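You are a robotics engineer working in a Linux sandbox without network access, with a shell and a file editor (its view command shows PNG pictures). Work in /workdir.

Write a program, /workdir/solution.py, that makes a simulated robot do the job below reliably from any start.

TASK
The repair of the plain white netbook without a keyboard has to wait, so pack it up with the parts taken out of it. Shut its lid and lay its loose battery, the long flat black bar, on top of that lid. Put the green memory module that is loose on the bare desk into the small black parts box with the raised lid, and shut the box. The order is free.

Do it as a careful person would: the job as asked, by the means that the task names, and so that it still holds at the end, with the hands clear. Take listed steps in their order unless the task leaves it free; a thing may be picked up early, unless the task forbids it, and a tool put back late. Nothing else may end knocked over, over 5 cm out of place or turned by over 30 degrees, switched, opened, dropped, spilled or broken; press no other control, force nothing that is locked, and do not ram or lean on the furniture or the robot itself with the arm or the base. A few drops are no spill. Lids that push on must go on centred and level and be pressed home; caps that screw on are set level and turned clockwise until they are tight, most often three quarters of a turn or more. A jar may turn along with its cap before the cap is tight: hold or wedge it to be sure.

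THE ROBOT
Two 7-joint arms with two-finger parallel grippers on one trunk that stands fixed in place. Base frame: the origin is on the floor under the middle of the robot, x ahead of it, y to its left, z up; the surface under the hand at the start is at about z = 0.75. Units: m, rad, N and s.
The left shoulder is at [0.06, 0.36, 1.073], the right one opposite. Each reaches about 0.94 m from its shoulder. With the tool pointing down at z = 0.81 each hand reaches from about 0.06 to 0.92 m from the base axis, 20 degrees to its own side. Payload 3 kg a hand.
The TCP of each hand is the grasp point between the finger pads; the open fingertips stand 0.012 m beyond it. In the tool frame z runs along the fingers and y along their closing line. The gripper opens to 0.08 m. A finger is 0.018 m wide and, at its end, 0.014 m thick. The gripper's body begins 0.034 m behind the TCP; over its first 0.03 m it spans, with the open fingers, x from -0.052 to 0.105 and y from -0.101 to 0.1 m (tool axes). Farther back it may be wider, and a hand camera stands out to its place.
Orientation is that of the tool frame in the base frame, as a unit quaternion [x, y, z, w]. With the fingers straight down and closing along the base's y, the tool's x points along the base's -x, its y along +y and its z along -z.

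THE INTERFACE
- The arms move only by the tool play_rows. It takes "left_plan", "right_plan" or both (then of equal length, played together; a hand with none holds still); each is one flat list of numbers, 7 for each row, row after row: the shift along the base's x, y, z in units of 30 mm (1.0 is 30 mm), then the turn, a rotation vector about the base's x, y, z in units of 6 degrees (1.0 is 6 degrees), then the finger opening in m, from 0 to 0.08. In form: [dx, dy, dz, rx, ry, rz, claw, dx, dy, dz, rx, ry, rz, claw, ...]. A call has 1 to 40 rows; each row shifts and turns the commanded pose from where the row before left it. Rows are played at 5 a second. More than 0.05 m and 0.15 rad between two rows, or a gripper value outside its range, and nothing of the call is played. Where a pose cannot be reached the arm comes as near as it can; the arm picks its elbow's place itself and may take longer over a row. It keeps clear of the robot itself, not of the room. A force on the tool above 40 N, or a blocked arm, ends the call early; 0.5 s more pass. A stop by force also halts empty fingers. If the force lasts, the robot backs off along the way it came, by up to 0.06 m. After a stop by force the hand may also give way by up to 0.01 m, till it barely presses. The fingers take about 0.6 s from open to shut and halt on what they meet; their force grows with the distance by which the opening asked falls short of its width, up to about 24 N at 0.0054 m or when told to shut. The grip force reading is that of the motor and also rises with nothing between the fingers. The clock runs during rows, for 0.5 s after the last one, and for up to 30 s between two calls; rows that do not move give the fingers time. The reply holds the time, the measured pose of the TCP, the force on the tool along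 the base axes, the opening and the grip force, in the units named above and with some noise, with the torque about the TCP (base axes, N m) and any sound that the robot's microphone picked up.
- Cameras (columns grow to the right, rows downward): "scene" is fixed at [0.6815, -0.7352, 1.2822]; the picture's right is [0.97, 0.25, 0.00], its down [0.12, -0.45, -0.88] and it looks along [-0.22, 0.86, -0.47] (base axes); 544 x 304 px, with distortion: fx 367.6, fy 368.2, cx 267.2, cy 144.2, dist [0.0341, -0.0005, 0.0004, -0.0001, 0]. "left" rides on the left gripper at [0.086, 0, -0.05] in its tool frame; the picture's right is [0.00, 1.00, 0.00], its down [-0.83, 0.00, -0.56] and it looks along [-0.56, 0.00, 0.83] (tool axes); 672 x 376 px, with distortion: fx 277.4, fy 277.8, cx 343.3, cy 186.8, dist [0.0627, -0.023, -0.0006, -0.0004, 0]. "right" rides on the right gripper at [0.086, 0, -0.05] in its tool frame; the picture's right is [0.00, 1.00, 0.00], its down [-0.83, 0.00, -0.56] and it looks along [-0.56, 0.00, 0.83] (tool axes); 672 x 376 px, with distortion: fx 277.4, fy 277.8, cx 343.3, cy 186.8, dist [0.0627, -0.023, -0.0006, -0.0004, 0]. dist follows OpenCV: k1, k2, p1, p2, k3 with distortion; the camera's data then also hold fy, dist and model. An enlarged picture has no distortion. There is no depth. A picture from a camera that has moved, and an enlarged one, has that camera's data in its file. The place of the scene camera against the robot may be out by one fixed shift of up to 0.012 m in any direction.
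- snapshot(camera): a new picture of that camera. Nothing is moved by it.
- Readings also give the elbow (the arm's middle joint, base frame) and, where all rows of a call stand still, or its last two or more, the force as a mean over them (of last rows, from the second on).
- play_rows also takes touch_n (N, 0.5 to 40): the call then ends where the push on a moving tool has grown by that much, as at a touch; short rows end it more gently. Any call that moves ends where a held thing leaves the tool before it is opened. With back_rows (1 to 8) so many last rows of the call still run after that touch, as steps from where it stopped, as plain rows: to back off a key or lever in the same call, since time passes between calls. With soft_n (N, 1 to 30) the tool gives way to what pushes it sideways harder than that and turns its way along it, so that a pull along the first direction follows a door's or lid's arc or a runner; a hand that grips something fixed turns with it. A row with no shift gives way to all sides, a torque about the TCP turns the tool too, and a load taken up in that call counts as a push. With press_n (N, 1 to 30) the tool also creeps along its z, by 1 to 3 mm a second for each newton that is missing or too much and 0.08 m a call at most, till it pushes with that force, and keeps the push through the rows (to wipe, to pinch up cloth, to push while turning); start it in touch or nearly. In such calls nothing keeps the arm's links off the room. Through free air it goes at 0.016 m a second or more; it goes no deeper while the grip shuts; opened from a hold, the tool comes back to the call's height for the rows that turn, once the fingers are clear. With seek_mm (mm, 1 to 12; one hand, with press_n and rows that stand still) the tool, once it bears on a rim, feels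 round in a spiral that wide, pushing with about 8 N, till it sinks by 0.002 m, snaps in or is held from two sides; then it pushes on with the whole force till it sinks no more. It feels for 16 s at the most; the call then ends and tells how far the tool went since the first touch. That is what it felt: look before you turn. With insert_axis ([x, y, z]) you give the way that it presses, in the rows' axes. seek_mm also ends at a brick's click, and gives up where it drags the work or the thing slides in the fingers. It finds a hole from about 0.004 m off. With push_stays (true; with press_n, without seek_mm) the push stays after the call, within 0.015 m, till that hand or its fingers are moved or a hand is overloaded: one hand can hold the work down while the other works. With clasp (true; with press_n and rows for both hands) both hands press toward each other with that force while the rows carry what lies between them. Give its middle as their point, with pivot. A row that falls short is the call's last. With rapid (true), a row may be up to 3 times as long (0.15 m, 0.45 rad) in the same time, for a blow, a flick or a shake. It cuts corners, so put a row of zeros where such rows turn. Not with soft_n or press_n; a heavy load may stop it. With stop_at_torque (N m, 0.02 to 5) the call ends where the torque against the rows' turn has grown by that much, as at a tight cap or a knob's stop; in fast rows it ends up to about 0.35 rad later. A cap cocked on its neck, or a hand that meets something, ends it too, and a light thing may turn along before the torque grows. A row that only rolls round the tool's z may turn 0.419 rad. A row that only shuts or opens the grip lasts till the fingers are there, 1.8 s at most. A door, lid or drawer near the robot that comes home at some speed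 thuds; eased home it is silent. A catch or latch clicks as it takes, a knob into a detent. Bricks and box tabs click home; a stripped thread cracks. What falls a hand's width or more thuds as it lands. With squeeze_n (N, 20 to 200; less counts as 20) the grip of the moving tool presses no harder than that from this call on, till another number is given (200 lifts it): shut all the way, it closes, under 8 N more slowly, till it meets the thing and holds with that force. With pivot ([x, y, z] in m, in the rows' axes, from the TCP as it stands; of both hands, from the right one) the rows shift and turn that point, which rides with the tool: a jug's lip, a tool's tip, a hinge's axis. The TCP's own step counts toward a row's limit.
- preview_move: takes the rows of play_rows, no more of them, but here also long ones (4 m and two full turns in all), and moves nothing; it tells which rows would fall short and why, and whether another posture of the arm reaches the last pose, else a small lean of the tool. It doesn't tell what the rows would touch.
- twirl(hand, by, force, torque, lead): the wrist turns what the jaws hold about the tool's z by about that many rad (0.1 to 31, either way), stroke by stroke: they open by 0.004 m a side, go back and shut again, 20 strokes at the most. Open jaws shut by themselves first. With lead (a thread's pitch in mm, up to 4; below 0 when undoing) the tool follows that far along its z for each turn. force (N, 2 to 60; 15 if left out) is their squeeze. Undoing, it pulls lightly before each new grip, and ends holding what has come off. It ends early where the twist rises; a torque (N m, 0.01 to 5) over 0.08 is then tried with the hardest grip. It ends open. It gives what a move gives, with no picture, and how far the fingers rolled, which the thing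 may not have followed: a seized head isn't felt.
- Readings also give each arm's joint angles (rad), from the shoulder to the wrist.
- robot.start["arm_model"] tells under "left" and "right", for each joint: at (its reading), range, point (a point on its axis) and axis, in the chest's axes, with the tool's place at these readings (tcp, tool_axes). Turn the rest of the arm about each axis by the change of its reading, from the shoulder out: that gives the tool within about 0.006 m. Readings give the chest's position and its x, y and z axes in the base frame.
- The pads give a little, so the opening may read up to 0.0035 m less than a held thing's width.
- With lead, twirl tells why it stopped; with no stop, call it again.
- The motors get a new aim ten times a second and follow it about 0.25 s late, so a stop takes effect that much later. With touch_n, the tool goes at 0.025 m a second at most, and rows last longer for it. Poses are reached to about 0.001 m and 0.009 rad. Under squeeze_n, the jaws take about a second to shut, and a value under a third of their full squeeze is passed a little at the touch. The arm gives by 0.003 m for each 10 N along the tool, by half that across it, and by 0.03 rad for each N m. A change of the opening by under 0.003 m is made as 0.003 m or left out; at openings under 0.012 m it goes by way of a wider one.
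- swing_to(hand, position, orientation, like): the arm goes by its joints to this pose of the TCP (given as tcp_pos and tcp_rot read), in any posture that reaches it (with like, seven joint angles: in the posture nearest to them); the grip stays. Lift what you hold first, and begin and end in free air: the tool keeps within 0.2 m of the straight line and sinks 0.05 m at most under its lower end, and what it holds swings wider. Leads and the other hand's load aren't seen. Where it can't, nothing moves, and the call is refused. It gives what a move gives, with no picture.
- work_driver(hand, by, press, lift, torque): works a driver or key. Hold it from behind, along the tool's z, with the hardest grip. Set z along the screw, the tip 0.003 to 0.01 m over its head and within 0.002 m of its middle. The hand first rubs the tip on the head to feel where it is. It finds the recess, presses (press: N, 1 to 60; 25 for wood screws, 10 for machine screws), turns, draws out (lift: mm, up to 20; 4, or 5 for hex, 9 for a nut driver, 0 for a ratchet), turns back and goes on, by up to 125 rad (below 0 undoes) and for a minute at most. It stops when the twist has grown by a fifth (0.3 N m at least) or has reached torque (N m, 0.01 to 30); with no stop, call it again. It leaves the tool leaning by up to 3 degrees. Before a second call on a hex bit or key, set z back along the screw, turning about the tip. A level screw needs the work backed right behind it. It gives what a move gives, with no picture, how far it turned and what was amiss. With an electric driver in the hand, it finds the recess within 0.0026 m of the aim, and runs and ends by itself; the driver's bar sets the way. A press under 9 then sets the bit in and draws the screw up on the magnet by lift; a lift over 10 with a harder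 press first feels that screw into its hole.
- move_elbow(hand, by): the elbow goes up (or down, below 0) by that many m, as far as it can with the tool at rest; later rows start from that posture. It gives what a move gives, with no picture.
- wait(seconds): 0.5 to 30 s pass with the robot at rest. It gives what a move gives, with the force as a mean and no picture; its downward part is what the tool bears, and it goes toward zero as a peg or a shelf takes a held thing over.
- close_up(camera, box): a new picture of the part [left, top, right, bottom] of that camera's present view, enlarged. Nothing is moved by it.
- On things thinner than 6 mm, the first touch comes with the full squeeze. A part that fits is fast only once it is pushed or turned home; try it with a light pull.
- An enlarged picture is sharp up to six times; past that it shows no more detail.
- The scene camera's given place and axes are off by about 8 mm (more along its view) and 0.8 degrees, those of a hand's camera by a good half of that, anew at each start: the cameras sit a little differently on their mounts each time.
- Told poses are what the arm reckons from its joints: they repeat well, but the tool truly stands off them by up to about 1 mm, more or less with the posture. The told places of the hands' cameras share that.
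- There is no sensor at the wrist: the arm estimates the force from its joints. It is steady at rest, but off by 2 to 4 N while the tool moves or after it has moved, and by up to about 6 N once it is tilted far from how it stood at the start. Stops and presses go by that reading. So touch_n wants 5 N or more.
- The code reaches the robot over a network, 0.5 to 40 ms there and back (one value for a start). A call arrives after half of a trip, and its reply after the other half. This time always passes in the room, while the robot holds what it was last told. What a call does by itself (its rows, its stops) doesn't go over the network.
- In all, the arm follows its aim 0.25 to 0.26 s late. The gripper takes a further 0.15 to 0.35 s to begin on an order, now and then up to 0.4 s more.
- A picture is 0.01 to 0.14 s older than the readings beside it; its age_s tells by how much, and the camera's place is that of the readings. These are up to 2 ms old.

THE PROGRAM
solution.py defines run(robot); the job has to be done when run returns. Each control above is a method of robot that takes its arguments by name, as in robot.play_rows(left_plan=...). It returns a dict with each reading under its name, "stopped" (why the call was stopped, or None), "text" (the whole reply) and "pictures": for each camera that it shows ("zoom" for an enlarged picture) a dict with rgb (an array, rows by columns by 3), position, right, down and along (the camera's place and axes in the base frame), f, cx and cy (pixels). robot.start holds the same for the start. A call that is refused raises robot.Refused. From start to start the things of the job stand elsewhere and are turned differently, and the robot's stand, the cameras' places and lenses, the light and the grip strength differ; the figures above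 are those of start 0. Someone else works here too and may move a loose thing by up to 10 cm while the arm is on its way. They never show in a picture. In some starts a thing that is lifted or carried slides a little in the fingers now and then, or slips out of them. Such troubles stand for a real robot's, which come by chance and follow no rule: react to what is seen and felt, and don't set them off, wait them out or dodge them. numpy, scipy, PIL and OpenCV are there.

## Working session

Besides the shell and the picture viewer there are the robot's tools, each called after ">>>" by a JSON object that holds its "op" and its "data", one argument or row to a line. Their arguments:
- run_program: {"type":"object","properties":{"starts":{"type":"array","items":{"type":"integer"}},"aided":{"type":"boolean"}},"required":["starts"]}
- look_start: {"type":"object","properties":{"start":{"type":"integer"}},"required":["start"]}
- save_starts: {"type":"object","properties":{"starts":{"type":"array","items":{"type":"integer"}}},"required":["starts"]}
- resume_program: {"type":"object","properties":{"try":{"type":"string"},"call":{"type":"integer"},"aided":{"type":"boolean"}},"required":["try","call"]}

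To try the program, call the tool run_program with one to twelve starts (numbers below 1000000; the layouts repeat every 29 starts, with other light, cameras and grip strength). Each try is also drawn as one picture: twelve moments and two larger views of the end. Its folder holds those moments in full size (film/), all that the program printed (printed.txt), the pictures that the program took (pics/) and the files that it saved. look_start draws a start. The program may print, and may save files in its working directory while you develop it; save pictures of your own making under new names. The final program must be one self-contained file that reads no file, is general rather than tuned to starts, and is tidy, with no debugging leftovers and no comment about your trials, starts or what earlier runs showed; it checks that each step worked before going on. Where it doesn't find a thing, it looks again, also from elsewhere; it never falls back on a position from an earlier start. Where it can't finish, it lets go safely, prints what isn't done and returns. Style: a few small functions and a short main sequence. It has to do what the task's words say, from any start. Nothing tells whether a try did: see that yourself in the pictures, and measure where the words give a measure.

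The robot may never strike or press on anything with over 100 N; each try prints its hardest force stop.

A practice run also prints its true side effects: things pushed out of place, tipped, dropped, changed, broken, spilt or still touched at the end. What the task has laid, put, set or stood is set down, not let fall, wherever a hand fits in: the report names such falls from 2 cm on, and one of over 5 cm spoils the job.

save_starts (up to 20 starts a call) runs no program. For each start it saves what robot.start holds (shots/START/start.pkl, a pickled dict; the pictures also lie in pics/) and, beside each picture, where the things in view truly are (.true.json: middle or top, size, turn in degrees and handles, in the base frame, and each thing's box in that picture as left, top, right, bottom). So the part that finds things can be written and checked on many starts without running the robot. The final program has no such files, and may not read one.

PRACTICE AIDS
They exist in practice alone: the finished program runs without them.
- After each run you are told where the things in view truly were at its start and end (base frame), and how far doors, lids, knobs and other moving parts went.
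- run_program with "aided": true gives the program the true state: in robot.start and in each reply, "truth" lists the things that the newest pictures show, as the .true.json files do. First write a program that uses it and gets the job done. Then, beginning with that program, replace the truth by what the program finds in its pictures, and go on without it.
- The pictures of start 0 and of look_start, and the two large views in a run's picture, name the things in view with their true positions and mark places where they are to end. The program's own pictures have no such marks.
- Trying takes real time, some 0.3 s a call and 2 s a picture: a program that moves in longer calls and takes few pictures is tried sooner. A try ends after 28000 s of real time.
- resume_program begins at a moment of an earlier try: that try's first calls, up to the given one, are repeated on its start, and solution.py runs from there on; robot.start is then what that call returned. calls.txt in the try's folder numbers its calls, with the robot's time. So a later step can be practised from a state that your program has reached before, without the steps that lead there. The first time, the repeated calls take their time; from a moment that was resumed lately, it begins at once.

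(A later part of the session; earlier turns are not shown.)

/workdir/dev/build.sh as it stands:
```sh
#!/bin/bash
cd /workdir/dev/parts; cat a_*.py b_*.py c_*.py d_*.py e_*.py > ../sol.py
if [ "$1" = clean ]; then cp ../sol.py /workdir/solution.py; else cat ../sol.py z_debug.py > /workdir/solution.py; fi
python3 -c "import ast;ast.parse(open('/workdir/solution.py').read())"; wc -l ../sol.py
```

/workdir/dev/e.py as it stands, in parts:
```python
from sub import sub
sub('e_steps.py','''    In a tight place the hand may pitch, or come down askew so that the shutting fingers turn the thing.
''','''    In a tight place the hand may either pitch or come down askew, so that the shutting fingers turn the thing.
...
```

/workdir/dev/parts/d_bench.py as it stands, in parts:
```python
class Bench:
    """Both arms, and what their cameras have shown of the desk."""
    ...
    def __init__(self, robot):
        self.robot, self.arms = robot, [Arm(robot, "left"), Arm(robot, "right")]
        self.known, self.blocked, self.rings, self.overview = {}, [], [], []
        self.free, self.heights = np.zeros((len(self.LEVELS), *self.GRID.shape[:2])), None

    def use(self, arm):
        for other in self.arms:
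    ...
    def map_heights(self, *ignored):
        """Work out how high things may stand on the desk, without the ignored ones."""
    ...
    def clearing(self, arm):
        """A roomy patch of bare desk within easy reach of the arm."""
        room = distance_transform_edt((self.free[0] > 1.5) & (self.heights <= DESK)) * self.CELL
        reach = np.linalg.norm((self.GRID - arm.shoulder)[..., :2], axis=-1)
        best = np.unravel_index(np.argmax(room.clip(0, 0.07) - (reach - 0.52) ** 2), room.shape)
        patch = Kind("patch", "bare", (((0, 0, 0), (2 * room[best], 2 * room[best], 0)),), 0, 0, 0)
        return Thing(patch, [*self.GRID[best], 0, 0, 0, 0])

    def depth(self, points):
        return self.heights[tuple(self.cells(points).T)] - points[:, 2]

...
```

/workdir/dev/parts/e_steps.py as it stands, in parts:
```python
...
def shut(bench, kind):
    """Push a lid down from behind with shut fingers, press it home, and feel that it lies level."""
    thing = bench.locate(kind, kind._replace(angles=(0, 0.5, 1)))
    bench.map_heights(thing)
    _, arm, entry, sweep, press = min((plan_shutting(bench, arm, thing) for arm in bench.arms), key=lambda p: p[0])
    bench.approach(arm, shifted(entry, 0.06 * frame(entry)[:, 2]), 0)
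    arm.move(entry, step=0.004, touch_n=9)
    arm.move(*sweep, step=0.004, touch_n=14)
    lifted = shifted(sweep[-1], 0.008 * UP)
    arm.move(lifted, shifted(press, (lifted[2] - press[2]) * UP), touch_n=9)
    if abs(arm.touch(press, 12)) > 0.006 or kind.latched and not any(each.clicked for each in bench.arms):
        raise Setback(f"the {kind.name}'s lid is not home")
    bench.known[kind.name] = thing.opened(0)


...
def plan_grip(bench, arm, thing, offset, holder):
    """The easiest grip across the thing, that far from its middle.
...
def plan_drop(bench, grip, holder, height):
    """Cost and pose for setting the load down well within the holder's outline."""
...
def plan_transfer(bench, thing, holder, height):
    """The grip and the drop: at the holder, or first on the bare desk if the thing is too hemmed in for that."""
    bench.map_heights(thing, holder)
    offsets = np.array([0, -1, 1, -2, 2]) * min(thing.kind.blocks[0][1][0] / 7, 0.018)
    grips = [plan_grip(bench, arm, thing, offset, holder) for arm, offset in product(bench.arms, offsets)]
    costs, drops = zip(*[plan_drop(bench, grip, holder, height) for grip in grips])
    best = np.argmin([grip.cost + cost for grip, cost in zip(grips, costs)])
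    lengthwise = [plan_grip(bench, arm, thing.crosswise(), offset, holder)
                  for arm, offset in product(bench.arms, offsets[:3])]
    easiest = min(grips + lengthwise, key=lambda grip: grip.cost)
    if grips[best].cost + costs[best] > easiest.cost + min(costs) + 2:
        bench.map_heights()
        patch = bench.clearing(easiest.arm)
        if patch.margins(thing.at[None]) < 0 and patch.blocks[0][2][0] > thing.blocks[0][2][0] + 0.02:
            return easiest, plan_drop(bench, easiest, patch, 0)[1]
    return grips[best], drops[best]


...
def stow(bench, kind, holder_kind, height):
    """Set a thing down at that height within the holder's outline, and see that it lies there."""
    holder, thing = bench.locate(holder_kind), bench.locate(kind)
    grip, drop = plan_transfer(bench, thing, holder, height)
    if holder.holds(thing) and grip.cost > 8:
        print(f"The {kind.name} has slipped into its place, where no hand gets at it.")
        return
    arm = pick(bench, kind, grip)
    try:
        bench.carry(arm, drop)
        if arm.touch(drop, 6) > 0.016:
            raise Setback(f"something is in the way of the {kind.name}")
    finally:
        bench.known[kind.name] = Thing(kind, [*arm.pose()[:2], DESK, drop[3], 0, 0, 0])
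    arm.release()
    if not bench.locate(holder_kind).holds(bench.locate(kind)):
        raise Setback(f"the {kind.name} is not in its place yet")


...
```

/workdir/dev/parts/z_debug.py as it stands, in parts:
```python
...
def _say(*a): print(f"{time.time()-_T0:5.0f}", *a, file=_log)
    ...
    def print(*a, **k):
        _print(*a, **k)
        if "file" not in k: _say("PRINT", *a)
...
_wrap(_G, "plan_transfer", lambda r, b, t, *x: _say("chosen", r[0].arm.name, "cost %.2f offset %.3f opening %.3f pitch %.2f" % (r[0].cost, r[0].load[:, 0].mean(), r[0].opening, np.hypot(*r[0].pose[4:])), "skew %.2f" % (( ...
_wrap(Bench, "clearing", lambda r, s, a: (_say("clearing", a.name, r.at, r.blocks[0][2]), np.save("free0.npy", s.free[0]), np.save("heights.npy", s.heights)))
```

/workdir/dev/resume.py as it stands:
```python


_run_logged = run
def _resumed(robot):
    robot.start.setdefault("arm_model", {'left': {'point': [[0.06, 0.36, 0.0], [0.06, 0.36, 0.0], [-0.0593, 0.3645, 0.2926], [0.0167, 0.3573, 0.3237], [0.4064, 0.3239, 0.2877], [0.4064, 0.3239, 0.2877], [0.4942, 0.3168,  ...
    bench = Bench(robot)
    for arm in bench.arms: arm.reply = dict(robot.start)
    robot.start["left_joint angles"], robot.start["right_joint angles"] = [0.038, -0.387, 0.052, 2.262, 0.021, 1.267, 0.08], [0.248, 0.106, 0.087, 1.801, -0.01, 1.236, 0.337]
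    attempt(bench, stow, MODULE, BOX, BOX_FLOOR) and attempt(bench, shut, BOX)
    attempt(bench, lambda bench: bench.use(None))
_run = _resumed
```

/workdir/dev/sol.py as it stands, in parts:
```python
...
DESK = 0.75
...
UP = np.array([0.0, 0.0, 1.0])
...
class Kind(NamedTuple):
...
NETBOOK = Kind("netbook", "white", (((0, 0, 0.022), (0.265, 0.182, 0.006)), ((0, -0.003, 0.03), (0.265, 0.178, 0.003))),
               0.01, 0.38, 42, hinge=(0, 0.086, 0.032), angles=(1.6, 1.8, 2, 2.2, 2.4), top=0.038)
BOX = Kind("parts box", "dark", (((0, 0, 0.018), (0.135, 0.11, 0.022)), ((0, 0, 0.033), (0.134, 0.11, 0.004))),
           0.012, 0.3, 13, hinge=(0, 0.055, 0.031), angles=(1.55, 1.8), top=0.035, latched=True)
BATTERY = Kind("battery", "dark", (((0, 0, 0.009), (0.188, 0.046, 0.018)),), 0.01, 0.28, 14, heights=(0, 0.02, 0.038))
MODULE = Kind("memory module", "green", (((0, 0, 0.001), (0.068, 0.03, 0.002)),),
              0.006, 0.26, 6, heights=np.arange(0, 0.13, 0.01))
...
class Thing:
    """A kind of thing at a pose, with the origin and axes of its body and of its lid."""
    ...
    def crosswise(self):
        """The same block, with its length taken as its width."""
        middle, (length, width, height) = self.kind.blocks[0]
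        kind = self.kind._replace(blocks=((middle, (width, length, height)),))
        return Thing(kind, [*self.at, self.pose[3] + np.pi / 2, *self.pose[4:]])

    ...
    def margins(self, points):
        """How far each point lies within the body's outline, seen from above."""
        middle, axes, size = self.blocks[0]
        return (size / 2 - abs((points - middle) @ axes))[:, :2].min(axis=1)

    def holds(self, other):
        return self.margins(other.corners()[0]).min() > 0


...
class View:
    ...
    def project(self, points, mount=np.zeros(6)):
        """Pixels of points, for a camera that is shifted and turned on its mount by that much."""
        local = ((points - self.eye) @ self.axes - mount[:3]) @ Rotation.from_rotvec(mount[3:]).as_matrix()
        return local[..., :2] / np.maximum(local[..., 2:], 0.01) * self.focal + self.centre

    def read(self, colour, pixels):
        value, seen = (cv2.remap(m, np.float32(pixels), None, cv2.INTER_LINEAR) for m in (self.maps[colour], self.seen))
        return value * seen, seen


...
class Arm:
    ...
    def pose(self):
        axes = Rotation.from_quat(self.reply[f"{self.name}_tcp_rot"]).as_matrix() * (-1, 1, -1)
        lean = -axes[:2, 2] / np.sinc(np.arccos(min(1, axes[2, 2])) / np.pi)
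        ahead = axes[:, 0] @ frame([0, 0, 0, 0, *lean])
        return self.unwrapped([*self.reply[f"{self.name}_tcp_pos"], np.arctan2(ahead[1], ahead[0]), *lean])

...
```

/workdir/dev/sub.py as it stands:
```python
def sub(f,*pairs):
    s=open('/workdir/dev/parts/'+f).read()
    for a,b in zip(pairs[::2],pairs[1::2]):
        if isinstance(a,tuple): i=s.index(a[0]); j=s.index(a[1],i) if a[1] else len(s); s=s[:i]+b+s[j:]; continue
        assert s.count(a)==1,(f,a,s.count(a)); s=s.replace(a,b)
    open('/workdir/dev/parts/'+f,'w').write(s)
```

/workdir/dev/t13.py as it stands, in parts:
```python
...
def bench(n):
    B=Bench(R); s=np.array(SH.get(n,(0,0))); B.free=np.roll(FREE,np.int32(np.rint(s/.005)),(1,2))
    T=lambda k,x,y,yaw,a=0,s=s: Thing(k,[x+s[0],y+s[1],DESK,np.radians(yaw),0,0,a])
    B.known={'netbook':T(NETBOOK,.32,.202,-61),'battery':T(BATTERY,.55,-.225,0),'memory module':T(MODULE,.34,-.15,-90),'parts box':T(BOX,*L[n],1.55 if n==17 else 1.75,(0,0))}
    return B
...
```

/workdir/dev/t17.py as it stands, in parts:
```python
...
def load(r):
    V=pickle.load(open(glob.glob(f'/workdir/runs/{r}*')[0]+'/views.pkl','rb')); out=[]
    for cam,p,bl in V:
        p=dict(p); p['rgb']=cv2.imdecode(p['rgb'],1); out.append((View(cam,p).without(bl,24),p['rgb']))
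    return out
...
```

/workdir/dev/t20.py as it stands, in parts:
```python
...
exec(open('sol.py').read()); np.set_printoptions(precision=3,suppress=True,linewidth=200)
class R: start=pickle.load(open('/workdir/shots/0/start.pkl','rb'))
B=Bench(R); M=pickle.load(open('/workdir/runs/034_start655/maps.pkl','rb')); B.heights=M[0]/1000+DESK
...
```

>>> {"op": "resume_program", "data": {
  "try": "031_start653",
  "call": 102,
  "aided": true
}}

```text
start 653: the program crashed; ended at 320 s after 1 calls; force stops 0; side effects: none; picture: runs/035_start653/film.png
truly, at the start (base frame, m): plain netbook lid middle [0.448, 0.272, 0.843], turned to 134.3 degrees (shut 0.0, open 115.0); netbook battery middle [0.55, -0.225, 0.759], turned 0.0 degrees; plain netbook middle [0.32, 0.202, 0.761], turned -61.0 degrees; memory module middle [0.34, -0.15, 0.752], turned -90.0 degrees; parts box middle [0.763, -0.036, 0.765], turned 94.0 degrees; parts box lid middle [0.697, -0.041, 0.835], turned to 100.0 degrees (shut 0.0, open 105.0); volume dial middle [0.678, 0.322, 0.869], turned to 60.0 degrees (shut 0.0, open 240.0); mode switch middle [0.705, 0.329, 0.866], slid to 0.0 (shut 0.0, open 0.018); disc lid middle [0.689, 0.232, 0.865], turned to -0.0 degrees (shut 0.0, open 80.0); tuning dial middle [0.678, 0.142, 0.869], turned to 60.0 degrees (shut 0.0, open 240.0); carrying handle middle [0.754, 0.232, 0.85], turned to -0.0 degrees (shut 0.0, open 90.0); play button middle [0.706, 0.144, 0.863], slid to -0.0 (shut 0.0, open 0.002); cd radio middle [0.682, 0.232, 0.806], turned -90.0 degrees; stickered netbook lid middle [0.498, -0.032, 0.782], turned to -0.0 degrees (shut 0.0, open 115.0); cross bit middle [0.58, -0.265, 0.758], turned -90.0 degrees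; stickered netbook top cover middle [0.493, -0.033, 0.765], turned -80.0 degrees
truly, at the end (base frame, m): plain netbook lid middle [0.318, 0.2, 0.783], turned to -0.0 degrees (shut 0.0, open 115.0); netbook battery middle [0.317, 0.198, 0.797], turned -41.0 degrees; plain netbook middle [0.319, 0.2, 0.761], turned -62.0 degrees; memory module middle [0.382, -0.122, 0.752], turned -92.0 degrees; parts box middle [0.763, -0.036, 0.765], turned 94.0 degrees; parts box lid middle [0.697, -0.041, 0.835], turned to 100.0 degrees (shut 0.0, open 105.0); stickered netbook right touchpad button middle [0.409, -0.069, 0.775], slid to -0.0 (shut 0.0, open 0.001); stickered netbook left touchpad button middle [0.402, -0.029, 0.775], slid to -0.0 (shut 0.0, open 0.001); screw tin middle [0.393, -0.286, 0.764], turned -90.0 degrees; stickered netbook lid middle [0.498, -0.032, 0.782], turned to -0.0 degrees (shut 0.0, open 115.0); stickered netbook top cover middle [0.493, -0.033, 0.765], turned -80.0 degrees; stickered netbook middle [0.505, -0.031, 0.762], turned -80.0 degrees; touchpad connector strip middle [0.374, 0.434, 0.75], turned -38.0 degrees; precision screwdriver middle [0.58, -0.334, 0.761], turned -90.0 degrees; plain netbook top cover middle [0.314, 0.197, 0.765], turned -62.0 degrees; volume dial middle [0.678, 0.322, 0.869], turned to 60.0 degrees (shut 0.0, open 240.0)
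truly, parts that move: plain netbook lid turns from 0 (shut) to 115 (open) degrees: 134.3 at the start, -0 to 134.3 on the way, -0 at the end; parts box lid turns from 0 (shut) to 105 (open) degrees: 100 at the start, 100 to 100 on the way, 100 at the end; volume dial turns from 0 (shut) to 240 (open) degrees: 60 at the start, 60 to 60 on the way, 60 at the end; mode switch slides from 0 (shut) to 18 (open) mm: 0 at the start, 0 to 0 on the way, 0 at the end; disc lid turns from 0 (shut) to 80 (open) degrees: -0 at the start, -0 to -0 on the way, -0 at the end; tuning dial turns from 0 (shut) to 240 (open) degrees: 60 at the start, 60 to 60 on the way, 60 at the end; carrying handle turns from 0 (shut) to 90 (open) degrees: -0 at the start, -0 to -0 on the way, -0 at the end; play button slides from 0 (shut) to 2 (open) mm: -0 at the start, -0 to -0 on the way, -0 at the end
{'name': 'memory module', 'centre': [0.382, -0.122, 0.752], 'size': [0.068, 0.03, 0.003], 'yaw': -92.0, 'tilt': 0, 'foot_top_z': [0.75, 0.753]}
Traceback (most recent call last):
  File "solution.py", line 773, in run
    try: _run(robot)
         ~~~~^^^^^^^
  File "solution.py", line 799, in _resumed
    at = np.array(m["middle"]); a = np.radians(m[[k for k in m if "turn" in k][0]])
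                  ~^^^^^^^^^^
KeyError: 'middle'
```

```bash
cd /workdir/dev; sed -i 's/m\["middle"\]/m["centre"]/g; s/m\[\[k for k in m if "turn" in k\]\[0\]\]/m["yaw"]/g' probe.py; ./build.sh; cat probe.py >> ../solution.py
```

```text
730 ../sol.py
```

>>> {"op": "resume_program", "data": {
  "try": "031_start653",
  "call": 102,
  "aided": true
}}

```text
start 653: the program ran to its end; ended at 448 s after 54 calls; force stops 1, the hardest at 40 N; side effects: none; picture: runs/036_start653/film.png
truly, at the start (base frame, m): plain netbook lid middle [0.448, 0.272, 0.843], turned to 134.3 degrees (shut 0.0, open 115.0); netbook battery middle [0.55, -0.225, 0.759], turned 0.0 degrees; plain netbook middle [0.32, 0.202, 0.761], turned -61.0 degrees; memory module middle [0.34, -0.15, 0.752], turned -90.0 degrees; parts box middle [0.763, -0.036, 0.765], turned 94.0 degrees; parts box lid middle [0.697, -0.041, 0.835], turned to 100.0 degrees (shut 0.0, open 105.0); volume dial middle [0.678, 0.322, 0.869], turned to 60.0 degrees (shut 0.0, open 240.0); mode switch middle [0.705, 0.329, 0.866], slid to 0.0 (shut 0.0, open 0.018); disc lid middle [0.689, 0.232, 0.865], turned to -0.0 degrees (shut 0.0, open 80.0); tuning dial middle [0.678, 0.142, 0.869], turned to 60.0 degrees (shut 0.0, open 240.0); carrying handle middle [0.754, 0.232, 0.85], turned to -0.0 degrees (shut 0.0, open 90.0); play button middle [0.706, 0.144, 0.863], slid to -0.0 (shut 0.0, open 0.002); cd radio middle [0.682, 0.232, 0.806], turned -90.0 degrees; stickered netbook lid middle [0.498, -0.032, 0.782], turned to -0.0 degrees (shut 0.0, open 115.0); cross bit middle [0.58, -0.265, 0.758], turned -90.0 degrees; stickered netbook top cover middle [0.493, -0.033, 0.765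], turned -80.0 degrees
truly, at the end (base frame, m): plain netbook lid middle [0.318, 0.2, 0.783], turned to -0.0 degrees (shut 0.0, open 115.0); netbook battery middle [0.317, 0.198, 0.797], turned -41.0 degrees; plain netbook middle [0.319, 0.2, 0.761], turned -62.0 degrees; memory module middle [0.362, -0.159, 0.752], turned -59.0 degrees; parts box middle [0.763, -0.036, 0.765], turned 94.0 degrees; parts box lid middle [0.697, -0.041, 0.835], turned to 100.0 degrees (shut 0.0, open 105.0); stickered netbook right touchpad button middle [0.409, -0.069, 0.775], slid to -0.0 (shut 0.0, open 0.001); stickered netbook left touchpad button middle [0.402, -0.029, 0.775], slid to -0.0 (shut 0.0, open 0.001); screw tin middle [0.395, -0.325, 0.764], turned -90.0 degrees; stickered netbook top cover middle [0.493, -0.033, 0.765], turned -80.0 degrees; stickered netbook lid middle [0.498, -0.032, 0.782], turned to -0.0 degrees (shut 0.0, open 115.0); stickered netbook middle [0.505, -0.031, 0.762], turned -80.0 degrees; precision screwdriver middle [0.58, -0.334, 0.761], turned -90.0 degrees; touchpad connector strip middle [0.374, 0.434, 0.75], turned -38.0 degrees; plain netbook top cover middle [0.314, 0.197, 0.765], turned -62.0 degrees; volume dial middle [0.678, 0.322, 0.869], turned to 60.0 degrees (shut 0.0, open 240.0)
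truly, parts that move: plain netbook lid turns from 0 (shut) to 115 (open) degrees: 134.3 at the start, -0 to 134.3 on the way, -0 at the end; parts box lid turns from 0 (shut) to 105 (open) degrees: 100 at the start, 100 to 100 on the way, 100 at the end; volume dial turns from 0 (shut) to 240 (open) degrees: 60 at the start, 60 to 60 on the way, 60 at the end; mode switch slides from 0 (shut) to 18 (open) mm: 0 at the start, 0 to 0 on the way, 0 at the end; disc lid turns from 0 (shut) to 80 (open) degrees: -0 at the start, -0 to -0 on the way, -0 at the end; tuning dial turns from 0 (shut) to 240 (open) degrees: 60 at the start, 60 to 60 on the way, 60 at the end; carrying handle turns from 0 (shut) to 90 (open) degrees: -0 at the start, -0 to -0 on the way, -0 at the end; play button slides from 0 (shut) to 2 (open) mm: -0 at the start, -0 to -0 on the way, -0 at the end
{'name': 'memory module', 'centre': [0.382, -0.122, 0.752], 'size': [0.068, 0.03, 0.003], 'yaw': -92.0, 'tilt': 0, 'foot_top_z': [0.75, 0.753]}
over 0.0005 0 (0, 0) (-0.05, 0) 0 4 -> [-0.021  0.005  0.   ] turn 0.14 None [0.1, 0.9, 3.0] [-0.001 -0.001 -0.001 -0.     0.001  0.001]
over 0.0005 0 (0, 0) (0, -0.04) 0.8 4 -> [ 0.    -0.016  0.   ] turn 0.24 None [1.4, 1.8, 3.6] [-0.    -0.001 -0.    -0.004 -0.     0.003]
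over 0.0005 0 (0, 0) (0, 0.04) -0.8 8 -> [0.    0.001 0.   ] turn -0.02 stopped in row 2 (right hand): the force on the tool passed its limit at 40 N (the readings are from after the stop); the commanded pose is now the measured one [0.7, 0.2, -1.9] [ 0.001 -0.04   0.     0.775 -0.003 -0.003]
over 0.0005 0.022 (0, 0.4) (0.0, -0.04) 0 4 -> [-0.002 -0.014  0.   ] turn 0.07 None [1.1, 3.3, 6.7] [ 0.001  0.001 -0.002  0.006  0.    -0.01 ]
over -0.0008 0.022 (0.3, 0.3) (-0.03, 0.03) 0 4 -> [-0.021  0.024  0.   ] turn -0.09 None [-0.2, -0.8, 3.6] [ 0.    -0.001  0.     0.    -0.003 -0.003]
over 0.0001 0 (0.4, 0) (0.02, -0.04) 0.6 4 -> [ 0.024 -0.037  0.   ] turn 0.23 None [0.2, 1.1, 1.7] [-0.    -0.001  0.001  0.005 -0.002  0.004]
```

```bash
cd /workdir/dev; python3 - <<'EOF'
import numpy as np
T=np.vstack([np.load('mc0.npy'),np.load('mc1.npy')])
for inside in (0,1):
  for a,b in zip([-9,1,2,4,6,8,12,20,30,50],[1,2,4,6,8,12,20,30,50,1e9]):
    m=(T[:,1]>=a)&(T[:,1]<b)&(T[:,3]==inside)
    print(inside,a,b,m.sum(),(T[m,2]>.002).sum(),(T[m,2]>0.0001).sum())
EOF
grep -n "def clearing" -A9 parts/d_bench.py
```

```text
0 -9 1 88 88 88
0 1 2 25 25 25
0 2 4 33 27 28
0 4 6 13 4 5
0 6 8 11 4 4
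0 8 12 16 2 3
0 12 20 8 2 2
0 20 30 3 0 0
0 30 50 2 0 0
0 50 1000000000.0 0 0 0
1 -9 1 1 1 1
1 1 2 1 1 1
1 2 4 2 2 2
1 4 6 1 0 0
1 6 8 3 2 2
1 8 12 1 1 1
1 12 20 3 3 3
1 20 30 2 2 2
1 30 50 10 7 7
1 50 1000000000.0 31 4 9
85:    def clearing(self, arm):
86-        """A roomy patch of bare desk within easy reach of the arm."""
87-        room = distance_transform_edt((self.free[0] > 1.5) & (self.heights <= DESK)) * self.CELL
88-        reach = np.linalg.norm((self.GRID - arm.shoulder)[..., :2], axis=-1)
89-        best = np.unravel_index(np.argmax(room.clip(0, 0.07) - (reach - 0.52) ** 2), room.shape)
90-        patch = Kind("patch", "bare", (((0, 0, 0), (2 * room[best], 2 * room[best], 0)),), 0, 0, 0)
91-        return Thing(patch, [*self.GRID[best], 0, 0, 0, 0])
92-
93-    def depth(self, points):
94-        return self.heights[tuple(self.cells(points).T)] - points[:, 2]
```

```bash
cd /workdir/runs; grep -l SLIP */log.txt | while read f; do grep -A14 SLIP $f | grep -E "SLIP" | sed "s|^|$f |" | cut -c1-170; done; grep -n "" 024_start596/calls.txt | awk '$2>300 && $2<335' | tr '\n' ';'
```

```text
016_start406/log.txt   263 play right t 308.4 {} at [ 0.408 -0.154  0.816  1.799 -0.019  0.002] F [-0.4, 0.5, 0.3] open 0.0 SLIP  
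016_start406/log.txt   338 play right t 401.7 {} at [ 0.679 -0.131  0.863  2.7   -0.059  0.056] F [-1.0, -0.6, 1.4] open 0.0 SLIP  
016_start408/log.txt   155 play right t 178.7 {} at [ 0.55  -0.228  0.825  0.004  0.004  0.002] F [0.7, 0.1, -1.2] open 0.0359 SLIP  
023_start587/log.txt   404 play left t 322.2 {} at [ 0.637 -0.026  0.829 -1.47   0.164 -0.192] F [-0.5, -0.2, 0.3] open 0.0 SLIP  
024_start589/log.txt   487 play right t 389.6 {} at [ 0.441 -0.151  0.776  1.564 -0.    -0.003] F [-0.1, 2.0, -0.1] open 0.0 SLIP  
024_start590/log.txt   419 play left t 330.4 {} at [ 0.815 -0.017  0.81  -0.662  0.285 -0.147] F [1.1, -1.3, -0.6] open 0.0049 SLIP  
024_start592/log.txt   417 play right t 325.3 {} at [ 0.715 -0.056  0.805  0.102  0.057  0.025] F [-1.7, -3.0, -1.4] open 0.0 SLIP  
024_start596/log.txt   245 play right t 187.2 {} at [ 0.55  -0.224  0.824 -0.008  0.002  0.002] F [-0.5, -1.0, -2.8] open 0.036 SLIP  
024_start596/log.txt   547 play right t 402.5 {} at [0.784 0.006 0.805 1.54  0.076 0.163] F [-0.4, -2.2, -1.4] open 0.0 SLIP  
029_start609/log.txt   444 play right t 317.8 {} at [ 0.342 -0.159  0.776  1.574  0.003  0.   ] F [0.4, -2.5, -1.4] open 0.0216 SLIP  
029_start617/log.txt   263 play right t 185.1 {} at [ 0.6   -0.23   0.808 -0.01   0.002 -0.002] F [1.9, -0.9, -1.8] open 0.0108 SLIP  
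029_start629/log.txt   591 play left t 427.4 {} at [ 0.411 -0.105  0.804 -1.524  0.022  0.026] F [-0.4, -1.3, -0.2] open 0.0117 SLIP  
032_start655/log.txt   176 play left t 310.2 {} at [ 0.432 -0.079  0.817 -1.997  0.026 -0.055] F [-0.1, -0.3, -0.4] open 0.0186 SLIP  
101:101 312.0 s play_rows;102:102 312.1 s snapshot;103:103 316.3 s play_rows;104:104 316.3 s snapshot;105:105 320.5 s play_rows;106:106 320.5 s snapshot;107:107 326.5 s play_rows;108:108 327.5 s swing_to;109:109 331.8 s play_rows;110:110 331.9 s snapshot;
```

```bash
cd /workdir/dev; grep -E " 330\.4 " ../runs/024_start590/calls.txt; cat ../runs/024_start590/printed.txt; ./build.sh; sed 's/    attempt(bench, stow, MODULE, BOX, BOX_FLOOR) and attempt/    attempt/' resume.py >> ../solution.py; tail -4 ../solution.py
```

```text
106 330.4 s play_rows
Setback: the left hand lost what it held
730 ../sol.py
    robot.start["left_joint angles"], robot.start["right_joint angles"] = [0.038, -0.387, 0.052, 2.262, 0.021, 1.267, 0.08], [0.248, 0.106, 0.087, 1.801, -0.01, 1.236, 0.337]
    attempt(bench, shut, BOX)
    attempt(bench, lambda bench: bench.use(None))
_run = _resumed
```

>>> {"op": "resume_program", "data": {
  "try": "024_start590",
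  "call": 106
}}

```text
start 590: the program ran to its end; ended at 455 s after 43 calls; force stops 0; side effects: memory module was let fall 4 cm into its place; picture: runs/037_start590/film.png
truly, at the start (base frame, m): plain netbook lid middle [0.448, 0.272, 0.843], turned to 134.3 degrees (shut 0.0, open 115.0); netbook battery middle [0.55, -0.225, 0.759], turned 0.0 degrees; plain netbook middle [0.32, 0.202, 0.761], turned -61.0 degrees; memory module middle [0.34, -0.15, 0.752], turned -90.0 degrees; parts box middle [0.817, -0.021, 0.767], turned -127.0 degrees; parts box lid middle [0.868, -0.061, 0.838], turned to 100.0 degrees (shut 0.0, open 105.0); volume dial middle [0.678, 0.322, 0.869], turned to 60.0 degrees (shut 0.0, open 240.0); mode switch middle [0.705, 0.329, 0.866], slid to 0.0 (shut 0.0, open 0.018); disc lid middle [0.689, 0.232, 0.865], turned to -0.0 degrees (shut 0.0, open 80.0); tuning dial middle [0.678, 0.142, 0.869], turned to 60.0 degrees (shut 0.0, open 240.0); play button middle [0.706, 0.144, 0.863], slid to -0.0 (shut 0.0, open 0.002); carrying handle middle [0.754, 0.232, 0.85], turned to -0.0 degrees (shut 0.0, open 90.0); cd radio middle [0.682, 0.232, 0.806], turned -90.0 degrees; stickered netbook lid middle [0.498, -0.032, 0.782], turned to -0.0 degrees (shut 0.0, open 115.0); stickered netbook top cover middle [0.493, -0.033, 0.765], turned -80.0 degrees; screw tin middle [0.393, -0.286, 0.764], turned -90.0 degrees
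truly, at the end (base frame, m): plain netbook lid middle [0.317, 0.2, 0.783], turned to -0.0 degrees (shut 0.0, open 115.0); netbook battery middle [0.315, 0.2, 0.797], turned -41.0 degrees; plain netbook middle [0.318, 0.2, 0.761], turned -62.0 degrees; memory module middle [0.822, -0.014, 0.76], turned -47.0 degrees; parts box middle [0.818, -0.019, 0.767], turned -129.0 degrees; parts box lid middle [0.817, -0.018, 0.784], turned to -0.0 degrees (shut 0.0, open 105.0); toothbrush middle [0.392, -0.533, 0.756], turned 21.0 degrees; dusting brush middle [0.368, -0.481, 0.756], turned 23.0 degrees; long flat screwdriver middle [0.434, -0.566, 0.763], turned 30.0 degrees; charging plug middle [0.586, -0.46, 0.756], turned 8.0 degrees; screw tin middle [0.393, -0.286, 0.764], turned -90.0 degrees; volume dial middle [0.678, 0.322, 0.869], turned to 60.0 degrees (shut 0.0, open 240.0); precision screwdriver middle [0.58, -0.335, 0.761], turned -90.0 degrees; spare netbook keyboard middle [0.335, -0.78, 0.752], turned -86.0 degrees; power supply switch middle [0.721, -0.397, 0.837], turned to -12.0 degrees (shut -12.0, open 12.0)
truly, parts that move: plain netbook lid turns from 0 (shut) to 115 (open) degrees: 134.3 at the start, -0 to 134.3 on the way, -0 at the end; parts box lid turns from 0 (shut) to 105 (open) degrees: 100 at the start, -0 to 100 on the way, -0 at the end; volume dial turns from 0 (shut) to 240 (open) degrees: 60 at the start, 60 to 60 on the way, 60 at the end; mode switch slides from 0 (shut) to 18 (open) mm: 0 at the start, 0 to 0 on the way, 0 at the end; disc lid turns from 0 (shut) to 80 (open) degrees: -0 at the start, -0 to -0 on the way, -0 at the end; tuning dial turns from 0 (shut) to 240 (open) degrees: 60 at the start, 60 to 60 on the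 way, 60 at the end; play button slides from 0 (shut) to 2 (open) mm: -0 at the start, -0 to -0 on the way, -0 at the end; carrying handle turns from 0 (shut) to 90 (open) degrees: -0 at the start, -0 to -0 on the way, -0 at the end
```

```bash
cd /workdir/dev; python3 - <<'EOF'
from sub import sub
sub('d_bench.py', ('    def clearing(', '    def depth('), '''    def clearing(self):
        """A roomy patch of bare desk in front of the robot."""
        room = distance_transform_edt((self.free[0] > 1.5) & (self.heights <= DESK)) * self.CELL
        away = np.linalg.norm(self.GRID - (0.45, 0, DESK), axis=-1)
        best = np.unravel_index(np.argmax(room.clip(0, 0.07) - 0.3 * away ** 2), room.shape)
        patch = Kind("patch", "bare", (((0, 0, 0), (2 * room[best], 2 * room[best], 0)),), 0, 0, 0)
        return Thing(patch, [*self.GRID[best], 0, 0, 0, 0])

''',
'''        self.free, self.heights = np.zeros((len(self.LEVELS), *self.GRID.shape[:2])), None
''','''        self.free, self.heights = np.zeros((len(self.LEVELS), *self.GRID.shape[:2])), None
        self.fall = 0  # how far above its place the last load left the hand
''')
sub('e_steps.py',
 '''        bench.map_heights()
        patch = bench.clearing(easiest.arm)
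        if patch.margins(thing.at[None]) < 0 and patch.blocks[0][2][0] > thing.blocks[0][2][0] + 0.02:
            return easiest, plan_drop(bench, easiest, patch, 0)[1]
''', '''        bench.map_heights(thing)
        patch = bench.clearing()
        cost, drop = plan_drop(bench, easiest, patch, 0)
        if cost < 20 and not patch.holds(thing):
            return easiest, drop
''',
 '''    if holder.holds(thing) and grip.cost > 8:''', '''    if holder.holds(thing) and grip.cost > (50 if bench.fall > 0.035 else 8):''',
 '''        bench.known[kind.name] = Thing(kind, [*arm.pose()[:2], DESK, drop[3], 0, 0, 0])
''', '''        bench.known[kind.name] = Thing(kind, [*arm.pose()[:2], DESK, drop[3], 0, 0, 0])
        bench.fall = arm.pose()[2] - drop[2]
''')
sub('z_debug.py', 'lambda r, s, a: (_say("clearing", a.name, r.at', 'lambda r, s: (_say("clearing", r.at')
EOF
./build.sh; cat > t21.py <<'EOF'
# offline: the clearing on the maps of real runs, at the moment of the module's first plan
import sys
from t17 import *
class R: start=pickle.load(open('/workdir/shots/0/start.pkl','rb'))
for r in sys.argv[1:]:
    log=open(glob.glob(f'/workdir/runs/{r}*')[0]+'/log.txt').read().split('\n')
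    V=load(r); B=Bench(R); n=0
    for l in log:
        w=l.replace('[',' ').replace(']',' ').split()
        if len(w)>2 and w[1]=='view':
            v=V[int(w[2])][0]
            for i,lv in enumerate(B.LEVELS):
                px=v.project(B.GRID+lv*UP); B.free[i]+=v.read('bare',px)[0]+.6*(lv>.038)*v.read('white',px)[0]
        if ' find ' in l and 'r 0.13' in l:
            k=[k for k in (NETBOOK,BOX,BATTERY,MODULE) if k.name in l][0]; B.known[k.name]=Thing(k,[float(x) for x in w[-7:]])
            if k is MODULE:
                t=B.known[k.name]; B.map_heights(t); p=B.clearing(); g=plan_grip(B,B.arms[0],t.crosswise(),0,B.known['parts box']); 
                print(r,t.at,'patch',p.at,p.blocks[0][2][0],'drop %.1f'%plan_drop(B,g,p,0)[0],flush=True)
EOF
cat t17.py | head -20; python3 t21.py 029_start604 029_start605 029_start609 029_start617 029_start629 032_start653 032_start655 024_start589 024_start602 024_start601
```

```text
733 ../sol.py
import sys,pickle,glob,cv2,numpy as np
from sol import *
from mont import mont
def load(r):
    V=pickle.load(open(glob.glob(f'/workdir/runs/{r}*')[0]+'/views.pkl','rb')); out=[]
    for cam,p,bl in V:
        p=dict(p); p['rgb']=cv2.imdecode(p['rgb'],1); out.append((View(cam,p).without(bl,24),p['rgb']))
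    return out
if __name__=='__main__':
  ims=[]
  for r in sys.argv[1:]:
    V=load(r); f=np.zeros(Bench.GRID.shape[:2])
    for v,_ in V: f+=v.read('bare',v.project(Bench.GRID+0.005*UP))[0]
    m=minimum_filter(f,7)
    for a in (f,m): ims.append(cv2.resize(cv2.applyColorMap(np.uint8(np.clip(a/8,0,1)*255),cv2.COLORMAP_TURBO)[::-1,::-1],None,fx=2,fy=2,interpolation=0))
    ims.append(V[21][1][...,::-1])
  mont(ims,'/workdir/view/m.png',3,480,420)
029_start604 [ 0.341 -0.148  0.744] patch [ 0.32 -0.05  0.75] 0.13152946437965907 drop 2.5
029_start604 [ 0.808 -0.005  0.761] patch [ 0.32  -0.045  0.75 ] 0.130384048104053 drop 3.2
029_start605 [ 0.34 -0.15  0.74] patch [ 0.325 -0.04   0.75 ] 0.13 drop 3.9
029_start605 [ 0.749 -0.057  0.764] patch [ 0.325 -0.04   0.75 ] 0.13 drop 3.4
029_start609 [ 0.342 -0.15   0.741] patch [ 0.32  -0.045  0.75 ] 0.14 drop 0.6
029_start609 [ 0.343 -0.15   0.741] patch [ 0.32  -0.045  0.75 ] 0.14 drop 0.6
029_start609 [ 0.734 -0.017  0.763] patch [ 0.32  -0.045  0.75 ] 0.14 drop 1.1
029_start617 [ 0.392 -0.15   0.738] patch [ 0.37  -0.045  0.75 ] 0.13341664064126335 drop 2.2
029_start617 [ 0.854 -0.02   0.764] patch [ 0.37 -0.04  0.75] 0.13152946437965907 drop 3.4
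029_start629 [ 0.391 -0.099  0.732] patch [3.75000000e-01 5.55111512e-16 7.50000000e-01] 0.13 drop 3.1
029_start629 [ 0.337 -0.158  0.736] patch [ 0.375 -0.03   0.75 ] 0.14 drop 0.8
029_start629 [ 0.381 -0.138  0.733] patch [ 0.375 -0.03   0.75 ] 0.14 drop 0.8
029_start629 [0.81  0.045 0.754] patch [ 0.375 -0.03   0.75 ] 0.14 drop 0.8
032_start653 [ 0.34  -0.15   0.742] patch [ 0.32 -0.05  0.75] 0.14 drop 0.6
032_start653 [ 0.282 -0.205  0.746] patch [ 0.32 -0.05  0.75] 0.14 drop 0.6
032_start653 [ 0.762 -0.039  0.765] patch [ 0.32 -0.05  0.75] 0.14 drop 0.8
032_start655 [ 0.339 -0.1    0.739] patch [0.32  0.005 0.75 ] 0.14 drop 0.5
032_start655 [ 0.367 -0.087  0.745] patch [ 0.325 -0.005  0.75 ] 0.1392838827718412 drop 0.8
032_start655 [ 0.368 -0.086  0.742] patch [ 0.325 -0.005  0.75 ] 0.1392838827718412 drop 0.8
032_start655 [ 0.367 -0.086  0.741] patch [ 0.325 -0.005  0.75 ] 0.1392838827718412 drop 0.8
032_start655 [0.777 0.018 0.764] patch [ 0.325 -0.005  0.75 ] 0.1392838827718412 drop 1.4
024_start589 [ 0.441 -0.151  0.736] patch [ 0.42 -0.05  0.75] 0.14 drop 0.7
024_start589 [ 0.443 -0.151  0.736] patch [ 0.42 -0.05  0.75] 0.14 drop 0.7
024_start589 [ 0.836 -0.011  0.759] patch [ 0.42 -0.05  0.75] 0.14 drop 0.9
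024_start602 [ 0.441 -0.151  0.744] patch [ 0.415 -0.035  0.75 ] 0.140356688476182 drop 1.0
024_start602 [ 0.835 -0.06   0.759] patch [ 0.415 -0.035  0.75 ] 0.140356688476182 drop 1.3Traceback (most recent call last):
  File "/workdir/dev/t21.py", line 6, in <module>
    log=open(glob.glob(f'/workdir/runs/{r}*')[0]+'/log.txt').read().split('\n')
             ~~~~~~~~~~~~~~~~~~~~~~~~~~~~~~~~^^^
IndexError: list index out of range
```

```bash
cd /workdir/dev; python3 - <<'EOF'
from sub import sub
sub('d_bench.py', '''        patch = Kind("patch", "bare", (((0, 0, 0), (2 * room[best], 2 * room[best], 0)),), 0, 0, 0)
''', '''        side = 2 * room[best] + 0.02
        patch = Kind("patch", "bare", (((0, 0, 0), (side, side, 0)),), 0, 0, 0)
''')
EOF
./build.sh; cat resume.py >> ../solution.py; grep -E " 310\.2 " ../runs/032_start655/calls.txt; grep -E " 322\.2 " ../runs/023_start587/calls.txt;  grep -E " 325\.3 " ../runs/024_start592/calls.txt; grep -E " 401\.7 " ../runs/016_start406/calls.txt
```

```text
734 ../sol.py
103 310.2 s play_rows
104 322.2 s play_rows
104 325.3 s play_rows
140 401.7 s play_rows
```

>>> {"op": "resume_program", "data": {
  "try": "032_start655",
  "call": 103
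}}

```text
start 655: the program ran to its end; ended at 847 s after 181 calls; force stops 0; side effects: none; picture: runs/038_start655/film.png
truly, at the start (base frame, m): plain netbook lid middle [0.448, 0.322, 0.843], turned to 134.3 degrees (shut 0.0, open 115.0); netbook battery middle [0.55, -0.175, 0.759], turned 0.0 degrees; plain netbook middle [0.32, 0.252, 0.761], turned -61.0 degrees; memory module middle [0.34, -0.1, 0.752], turned -90.0 degrees; parts box middle [0.784, 0.017, 0.765], turned 98.0 degrees; parts box lid middle [0.729, 0.009, 0.836], turned to 89.0 degrees (shut 0.0, open 105.0); volume dial middle [0.678, 0.372, 0.869], turned to 60.0 degrees (shut 0.0, open 240.0); disc lid middle [0.689, 0.282, 0.865], turned to -0.0 degrees (shut 0.0, open 80.0); mode switch middle [0.705, 0.379, 0.866], slid to 0.0 (shut 0.0, open 0.018); tuning dial middle [0.678, 0.192, 0.869], turned to 60.0 degrees (shut 0.0, open 240.0); play button middle [0.706, 0.194, 0.863], slid to -0.0 (shut 0.0, open 0.002); carrying handle middle [0.754, 0.282, 0.85], turned to -0.0 degrees (shut 0.0, open 90.0); power supply switch middle [0.721, -0.347, 0.837], turned to -12.0 degrees (shut -12.0, open 12.0); cd radio middle [0.682, 0.282, 0.806], turned -90.0 degrees; plain netbook power button middle [0.428, 0.189, 0.776], slid to -0.0 (shut 0.0, open 0.001); wire loop middle [0.688, -0.108, 0.752], turned -90.0 degrees
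truly, at the end (base frame, m): plain netbook lid middle [0.318, 0.25, 0.783], turned to -0.0 degrees (shut 0.0, open 115.0); netbook battery middle [0.316, 0.251, 0.797], turned 98.0 degrees; plain netbook middle [0.318, 0.25, 0.761], turned -62.0 degrees; memory module middle [0.784, 0.016, 0.759], turned -173.0 degrees; parts box middle [0.784, 0.023, 0.765], turned 98.0 degrees; parts box lid middle [0.784, 0.023, 0.783], turned to -0.0 degrees (shut 0.0, open 105.0); toothbrush middle [0.392, -0.483, 0.756], turned 21.0 degrees; long flat screwdriver middle [0.434, -0.516, 0.763], turned 30.0 degrees; dusting brush middle [0.368, -0.431, 0.756], turned 23.0 degrees; volume dial middle [0.678, 0.372, 0.869], turned to 60.0 degrees (shut 0.0, open 240.0); spare netbook keyboard middle [0.335, -0.73, 0.752], turned -86.0 degrees; charging plug middle [0.586, -0.41, 0.756], turned 8.0 degrees; carton flap middle [0.581, -0.793, 0.848], turned to -0.0 degrees (shut 0.0, open 120.0); plain netbook top cover middle [0.313, 0.247, 0.765], turned -62.0 degrees; voltage dial middle [0.723, -0.422, 0.842], turned to 0.0 degrees (shut 0.0, open 240.0); screw tin middle [0.393, -0.236, 0.764], turned -90.0 degrees
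truly, parts that move: plain netbook lid turns from 0 (shut) to 115 (open) degrees: 134.3 at the start, -0 to 134.3 on the way, -0 at the end; parts box lid turns from 0 (shut) to 105 (open) degrees: 89 at the start, -0 to 89 on the way, -0 at the end; volume dial turns from 0 (shut) to 240 (open) degrees: 60 at the start, 60 to 60 on the way, 60 at the end; disc lid turns from 0 (shut) to 80 (open) degrees: -0 at the start, -0 to -0 on the way, -0 at the end; mode switch slides from 0 (shut) to 18 (open) mm: 0 at the start, 0 to 0 on the way, 0 at the end; tuning dial turns from 0 (shut) to 240 (open) degrees: 60 at the start, 60 to 60 on the way, 60 at the end; play button slides from 0 (shut) to 2 (open) mm: -0 at the start, -0 to -0 on the way, -0 at the end; carrying handle turns from 0 (shut) to 90 (open) degrees: -0 at the start, -0 to -0 on the way, -0 at the end
Setback: the memory module is not in its place yet
Setback: the memory module is not in the fingers
```

>>> {"op": "resume_program", "data": {
  "try": "023_start587",
  "call": 104
}}

```text
start 587: the program ran to its end; ended at 581 s after 90 calls; force stops 0; side effects: none; picture: runs/039_start587/film.png
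truly, at the start (base frame, m): plain netbook lid middle [0.498, 0.322, 0.843], turned to 134.3 degrees (shut 0.0, open 115.0); netbook battery middle [0.6, -0.175, 0.759], turned 0.0 degrees; plain netbook middle [0.37, 0.252, 0.761], turned -61.0 degrees; memory module middle [0.39, -0.1, 0.752], turned -90.0 degrees; parts box middle [0.831, 0.012, 0.765], turned 173.0 degrees; parts box lid middle [0.823, -0.054, 0.835], turned to 100.0 degrees (shut 0.0, open 105.0); plain netbook power button middle [0.478, 0.189, 0.776], slid to -0.0 (shut 0.0, open 0.001); cross bit middle [0.63, -0.215, 0.758], turned -90.0 degrees; power supply switch middle [0.771, -0.347, 0.837], turned to -12.0 degrees (shut -12.0, open 12.0); tuning dial middle [0.728, 0.192, 0.869], turned to 60.0 degrees (shut 0.0, open 240.0); plain netbook top cover middle [0.365, 0.249, 0.765], turned -61.0 degrees; disc lid middle [0.739, 0.282, 0.865], turned to -0.0 degrees (shut 0.0, open 80.0); precision screwdriver middle [0.63, -0.284, 0.761], turned -90.0 degrees; volume dial middle [0.728, 0.372, 0.869], turned to 60.0 degrees (shut 0.0, open 240.0); stickered netbook lid middle [0.548, 0.018, 0.782], turned to -0.0 degrees (shut 0.0, open 115.0); screw tin middle [0.443, -0.236, 0.764], turned -90.0 degrees
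truly, at the end (base frame, m): memory module middle [0.835, 0.011, 0.759], turned -80.0 degrees; parts box middle [0.824, 0.01, 0.765], turned 171.0 degrees; parts box lid middle [0.824, 0.011, 0.783], turned to -0.0 degrees (shut 0.0, open 105.0); toothbrush middle [0.442, -0.483, 0.756], turned 21.0 degrees; dusting brush middle [0.418, -0.431, 0.756], turned 23.0 degrees; long flat screwdriver middle [0.484, -0.516, 0.763], turned 30.0 degrees; spare netbook keyboard middle [0.385, -0.73, 0.752], turned -86.0 degrees; charging plug middle [0.636, -0.41, 0.756], turned 8.0 degrees; volume dial middle [0.728, 0.372, 0.869], turned to 60.0 degrees (shut 0.0, open 240.0); carton flap middle [0.631, -0.793, 0.848], turned to -0.0 degrees (shut 0.0, open 120.0); screw tin middle [0.443, -0.236, 0.764], turned -90.0 degrees
truly, parts that move: plain netbook lid turns from 0 (shut) to 115 (open) degrees: 134.3 at the start, -0 to 134.3 on the way, -0 at the end; parts box lid turns from 0 (shut) to 105 (open) degrees: 100 at the start, -0 to 100.1 on the way, -0 at the end; plain netbook power button slides from 0 (shut) to 1 (open) mm: -0 at the start, -0 to -0 on the way, -0 at the end; power supply switch turns from -12 (shut) to 12 (open) degrees: -12 at the start, -12 to -12 on the way, -12 at the end; tuning dial turns from 0 (shut) to 240 (open) degrees: 60 at the start, 60 to 60 on the way, 60 at the end; disc lid turns from 0 (shut) to 80 (open) degrees: -0 at the start, -0 to -0 on the way, -0 at the end; volume dial turns from 0 (shut) to 240 (open) degrees: 60 at the start, 60 to 60 on the way, 60 at the end; stickered netbook lid turns from 0 (shut) to 115 (open) degrees: -0 at the start, -0 to -0 on the way, -0 at the end
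```

>>> {"op": "resume_program", "data": {
  "try": "024_start592",
  "call": 104
}}

```text
start 592: the program ran to its end; ended at 591 s after 92 calls; force stops 0; side effects: none; picture: runs/040_start592/film.png
truly, at the start (base frame, m): plain netbook lid middle [0.448, 0.272, 0.843], turned to 134.3 degrees (shut 0.0, open 115.0); netbook battery middle [0.55, -0.225, 0.759], turned 0.0 degrees; plain netbook middle [0.32, 0.202, 0.761], turned -61.0 degrees; memory module middle [0.34, -0.15, 0.752], turned -90.0 degrees; parts box middle [0.777, -0.043, 0.765], turned -84.0 degrees; parts box lid middle [0.843, -0.037, 0.835], turned to 100.0 degrees (shut 0.0, open 105.0); volume dial middle [0.678, 0.322, 0.869], turned to 60.0 degrees (shut 0.0, open 240.0); disc lid middle [0.689, 0.232, 0.865], turned to -0.0 degrees (shut 0.0, open 80.0); mode switch middle [0.705, 0.329, 0.866], slid to 0.0 (shut 0.0, open 0.018); tuning dial middle [0.678, 0.142, 0.869], turned to 60.0 degrees (shut 0.0, open 240.0); play button middle [0.706, 0.144, 0.863], slid to -0.0 (shut 0.0, open 0.002); carrying handle middle [0.754, 0.232, 0.85], turned to -0.0 degrees (shut 0.0, open 90.0); cd radio middle [0.682, 0.232, 0.806], turned -90.0 degrees; cross bit middle [0.58, -0.265, 0.758], turned -90.0 degrees; power supply switch middle [0.721, -0.397, 0.837], turned to -12.0 degrees (shut -12.0, open 12.0); stickered netbook lid middle [0.498, -0.032, 0.782], turned to -0.0 degrees (shut 0.0, open 115.0)
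truly, at the end (base frame, m): plain netbook lid middle [0.317, 0.2, 0.783], turned to -0.0 degrees (shut 0.0, open 115.0); memory module middle [0.779, -0.047, 0.759], turned -174.0 degrees; parts box middle [0.778, -0.047, 0.765], turned -85.0 degrees; parts box lid middle [0.777, -0.047, 0.783], turned to -0.0 degrees (shut 0.0, open 105.0); toothbrush middle [0.392, -0.533, 0.756], turned 21.0 degrees; dusting brush middle [0.368, -0.481, 0.756], turned 23.0 degrees; long flat screwdriver middle [0.434, -0.566, 0.763], turned 30.0 degrees; charging plug middle [0.586, -0.46, 0.756], turned 8.0 degrees; screw tin middle [0.393, -0.286, 0.764], turned -90.0 degrees; volume dial middle [0.678, 0.322, 0.869], turned to 60.0 degrees (shut 0.0, open 240.0); precision screwdriver middle [0.58, -0.335, 0.761], turned -90.0 degrees; voltage dial middle [0.723, -0.472, 0.842], turned to 0.0 degrees (shut 0.0, open 240.0); spare netbook keyboard middle [0.335, -0.78, 0.752], turned -86.0 degrees; power supply switch middle [0.721, -0.397, 0.837], turned to -12.0 degrees (shut -12.0, open 12.0)
truly, parts that move: plain netbook lid turns from 0 (shut) to 115 (open) degrees: 134.3 at the start, -0 to 134.3 on the way, -0 at the end; parts box lid turns from 0 (shut) to 105 (open) degrees: 100 at the start, -0 to 100.1 on the way, -0 at the end; volume dial turns from 0 (shut) to 240 (open) degrees: 60 at the start, 60 to 60 on the way, 60 at the end; disc lid turns from 0 (shut) to 80 (open) degrees: -0 at the start, -0 to -0 on the way, -0 at the end; mode switch slides from 0 (shut) to 18 (open) mm: 0 at the start, 0 to 0 on the way, 0 at the end; tuning dial turns from 0 (shut) to 240 (open) degrees: 60 at the start, 60 to 60 on the way, 60 at the end; play button slides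 from 0 (shut) to 2 (open) mm: -0 at the start, -0 to -0 on the way, -0 at the end; carrying handle turns from 0 (shut) to 90 (open) degrees: -0 at the start, -0 to -0 on the way, -0 at the end
```

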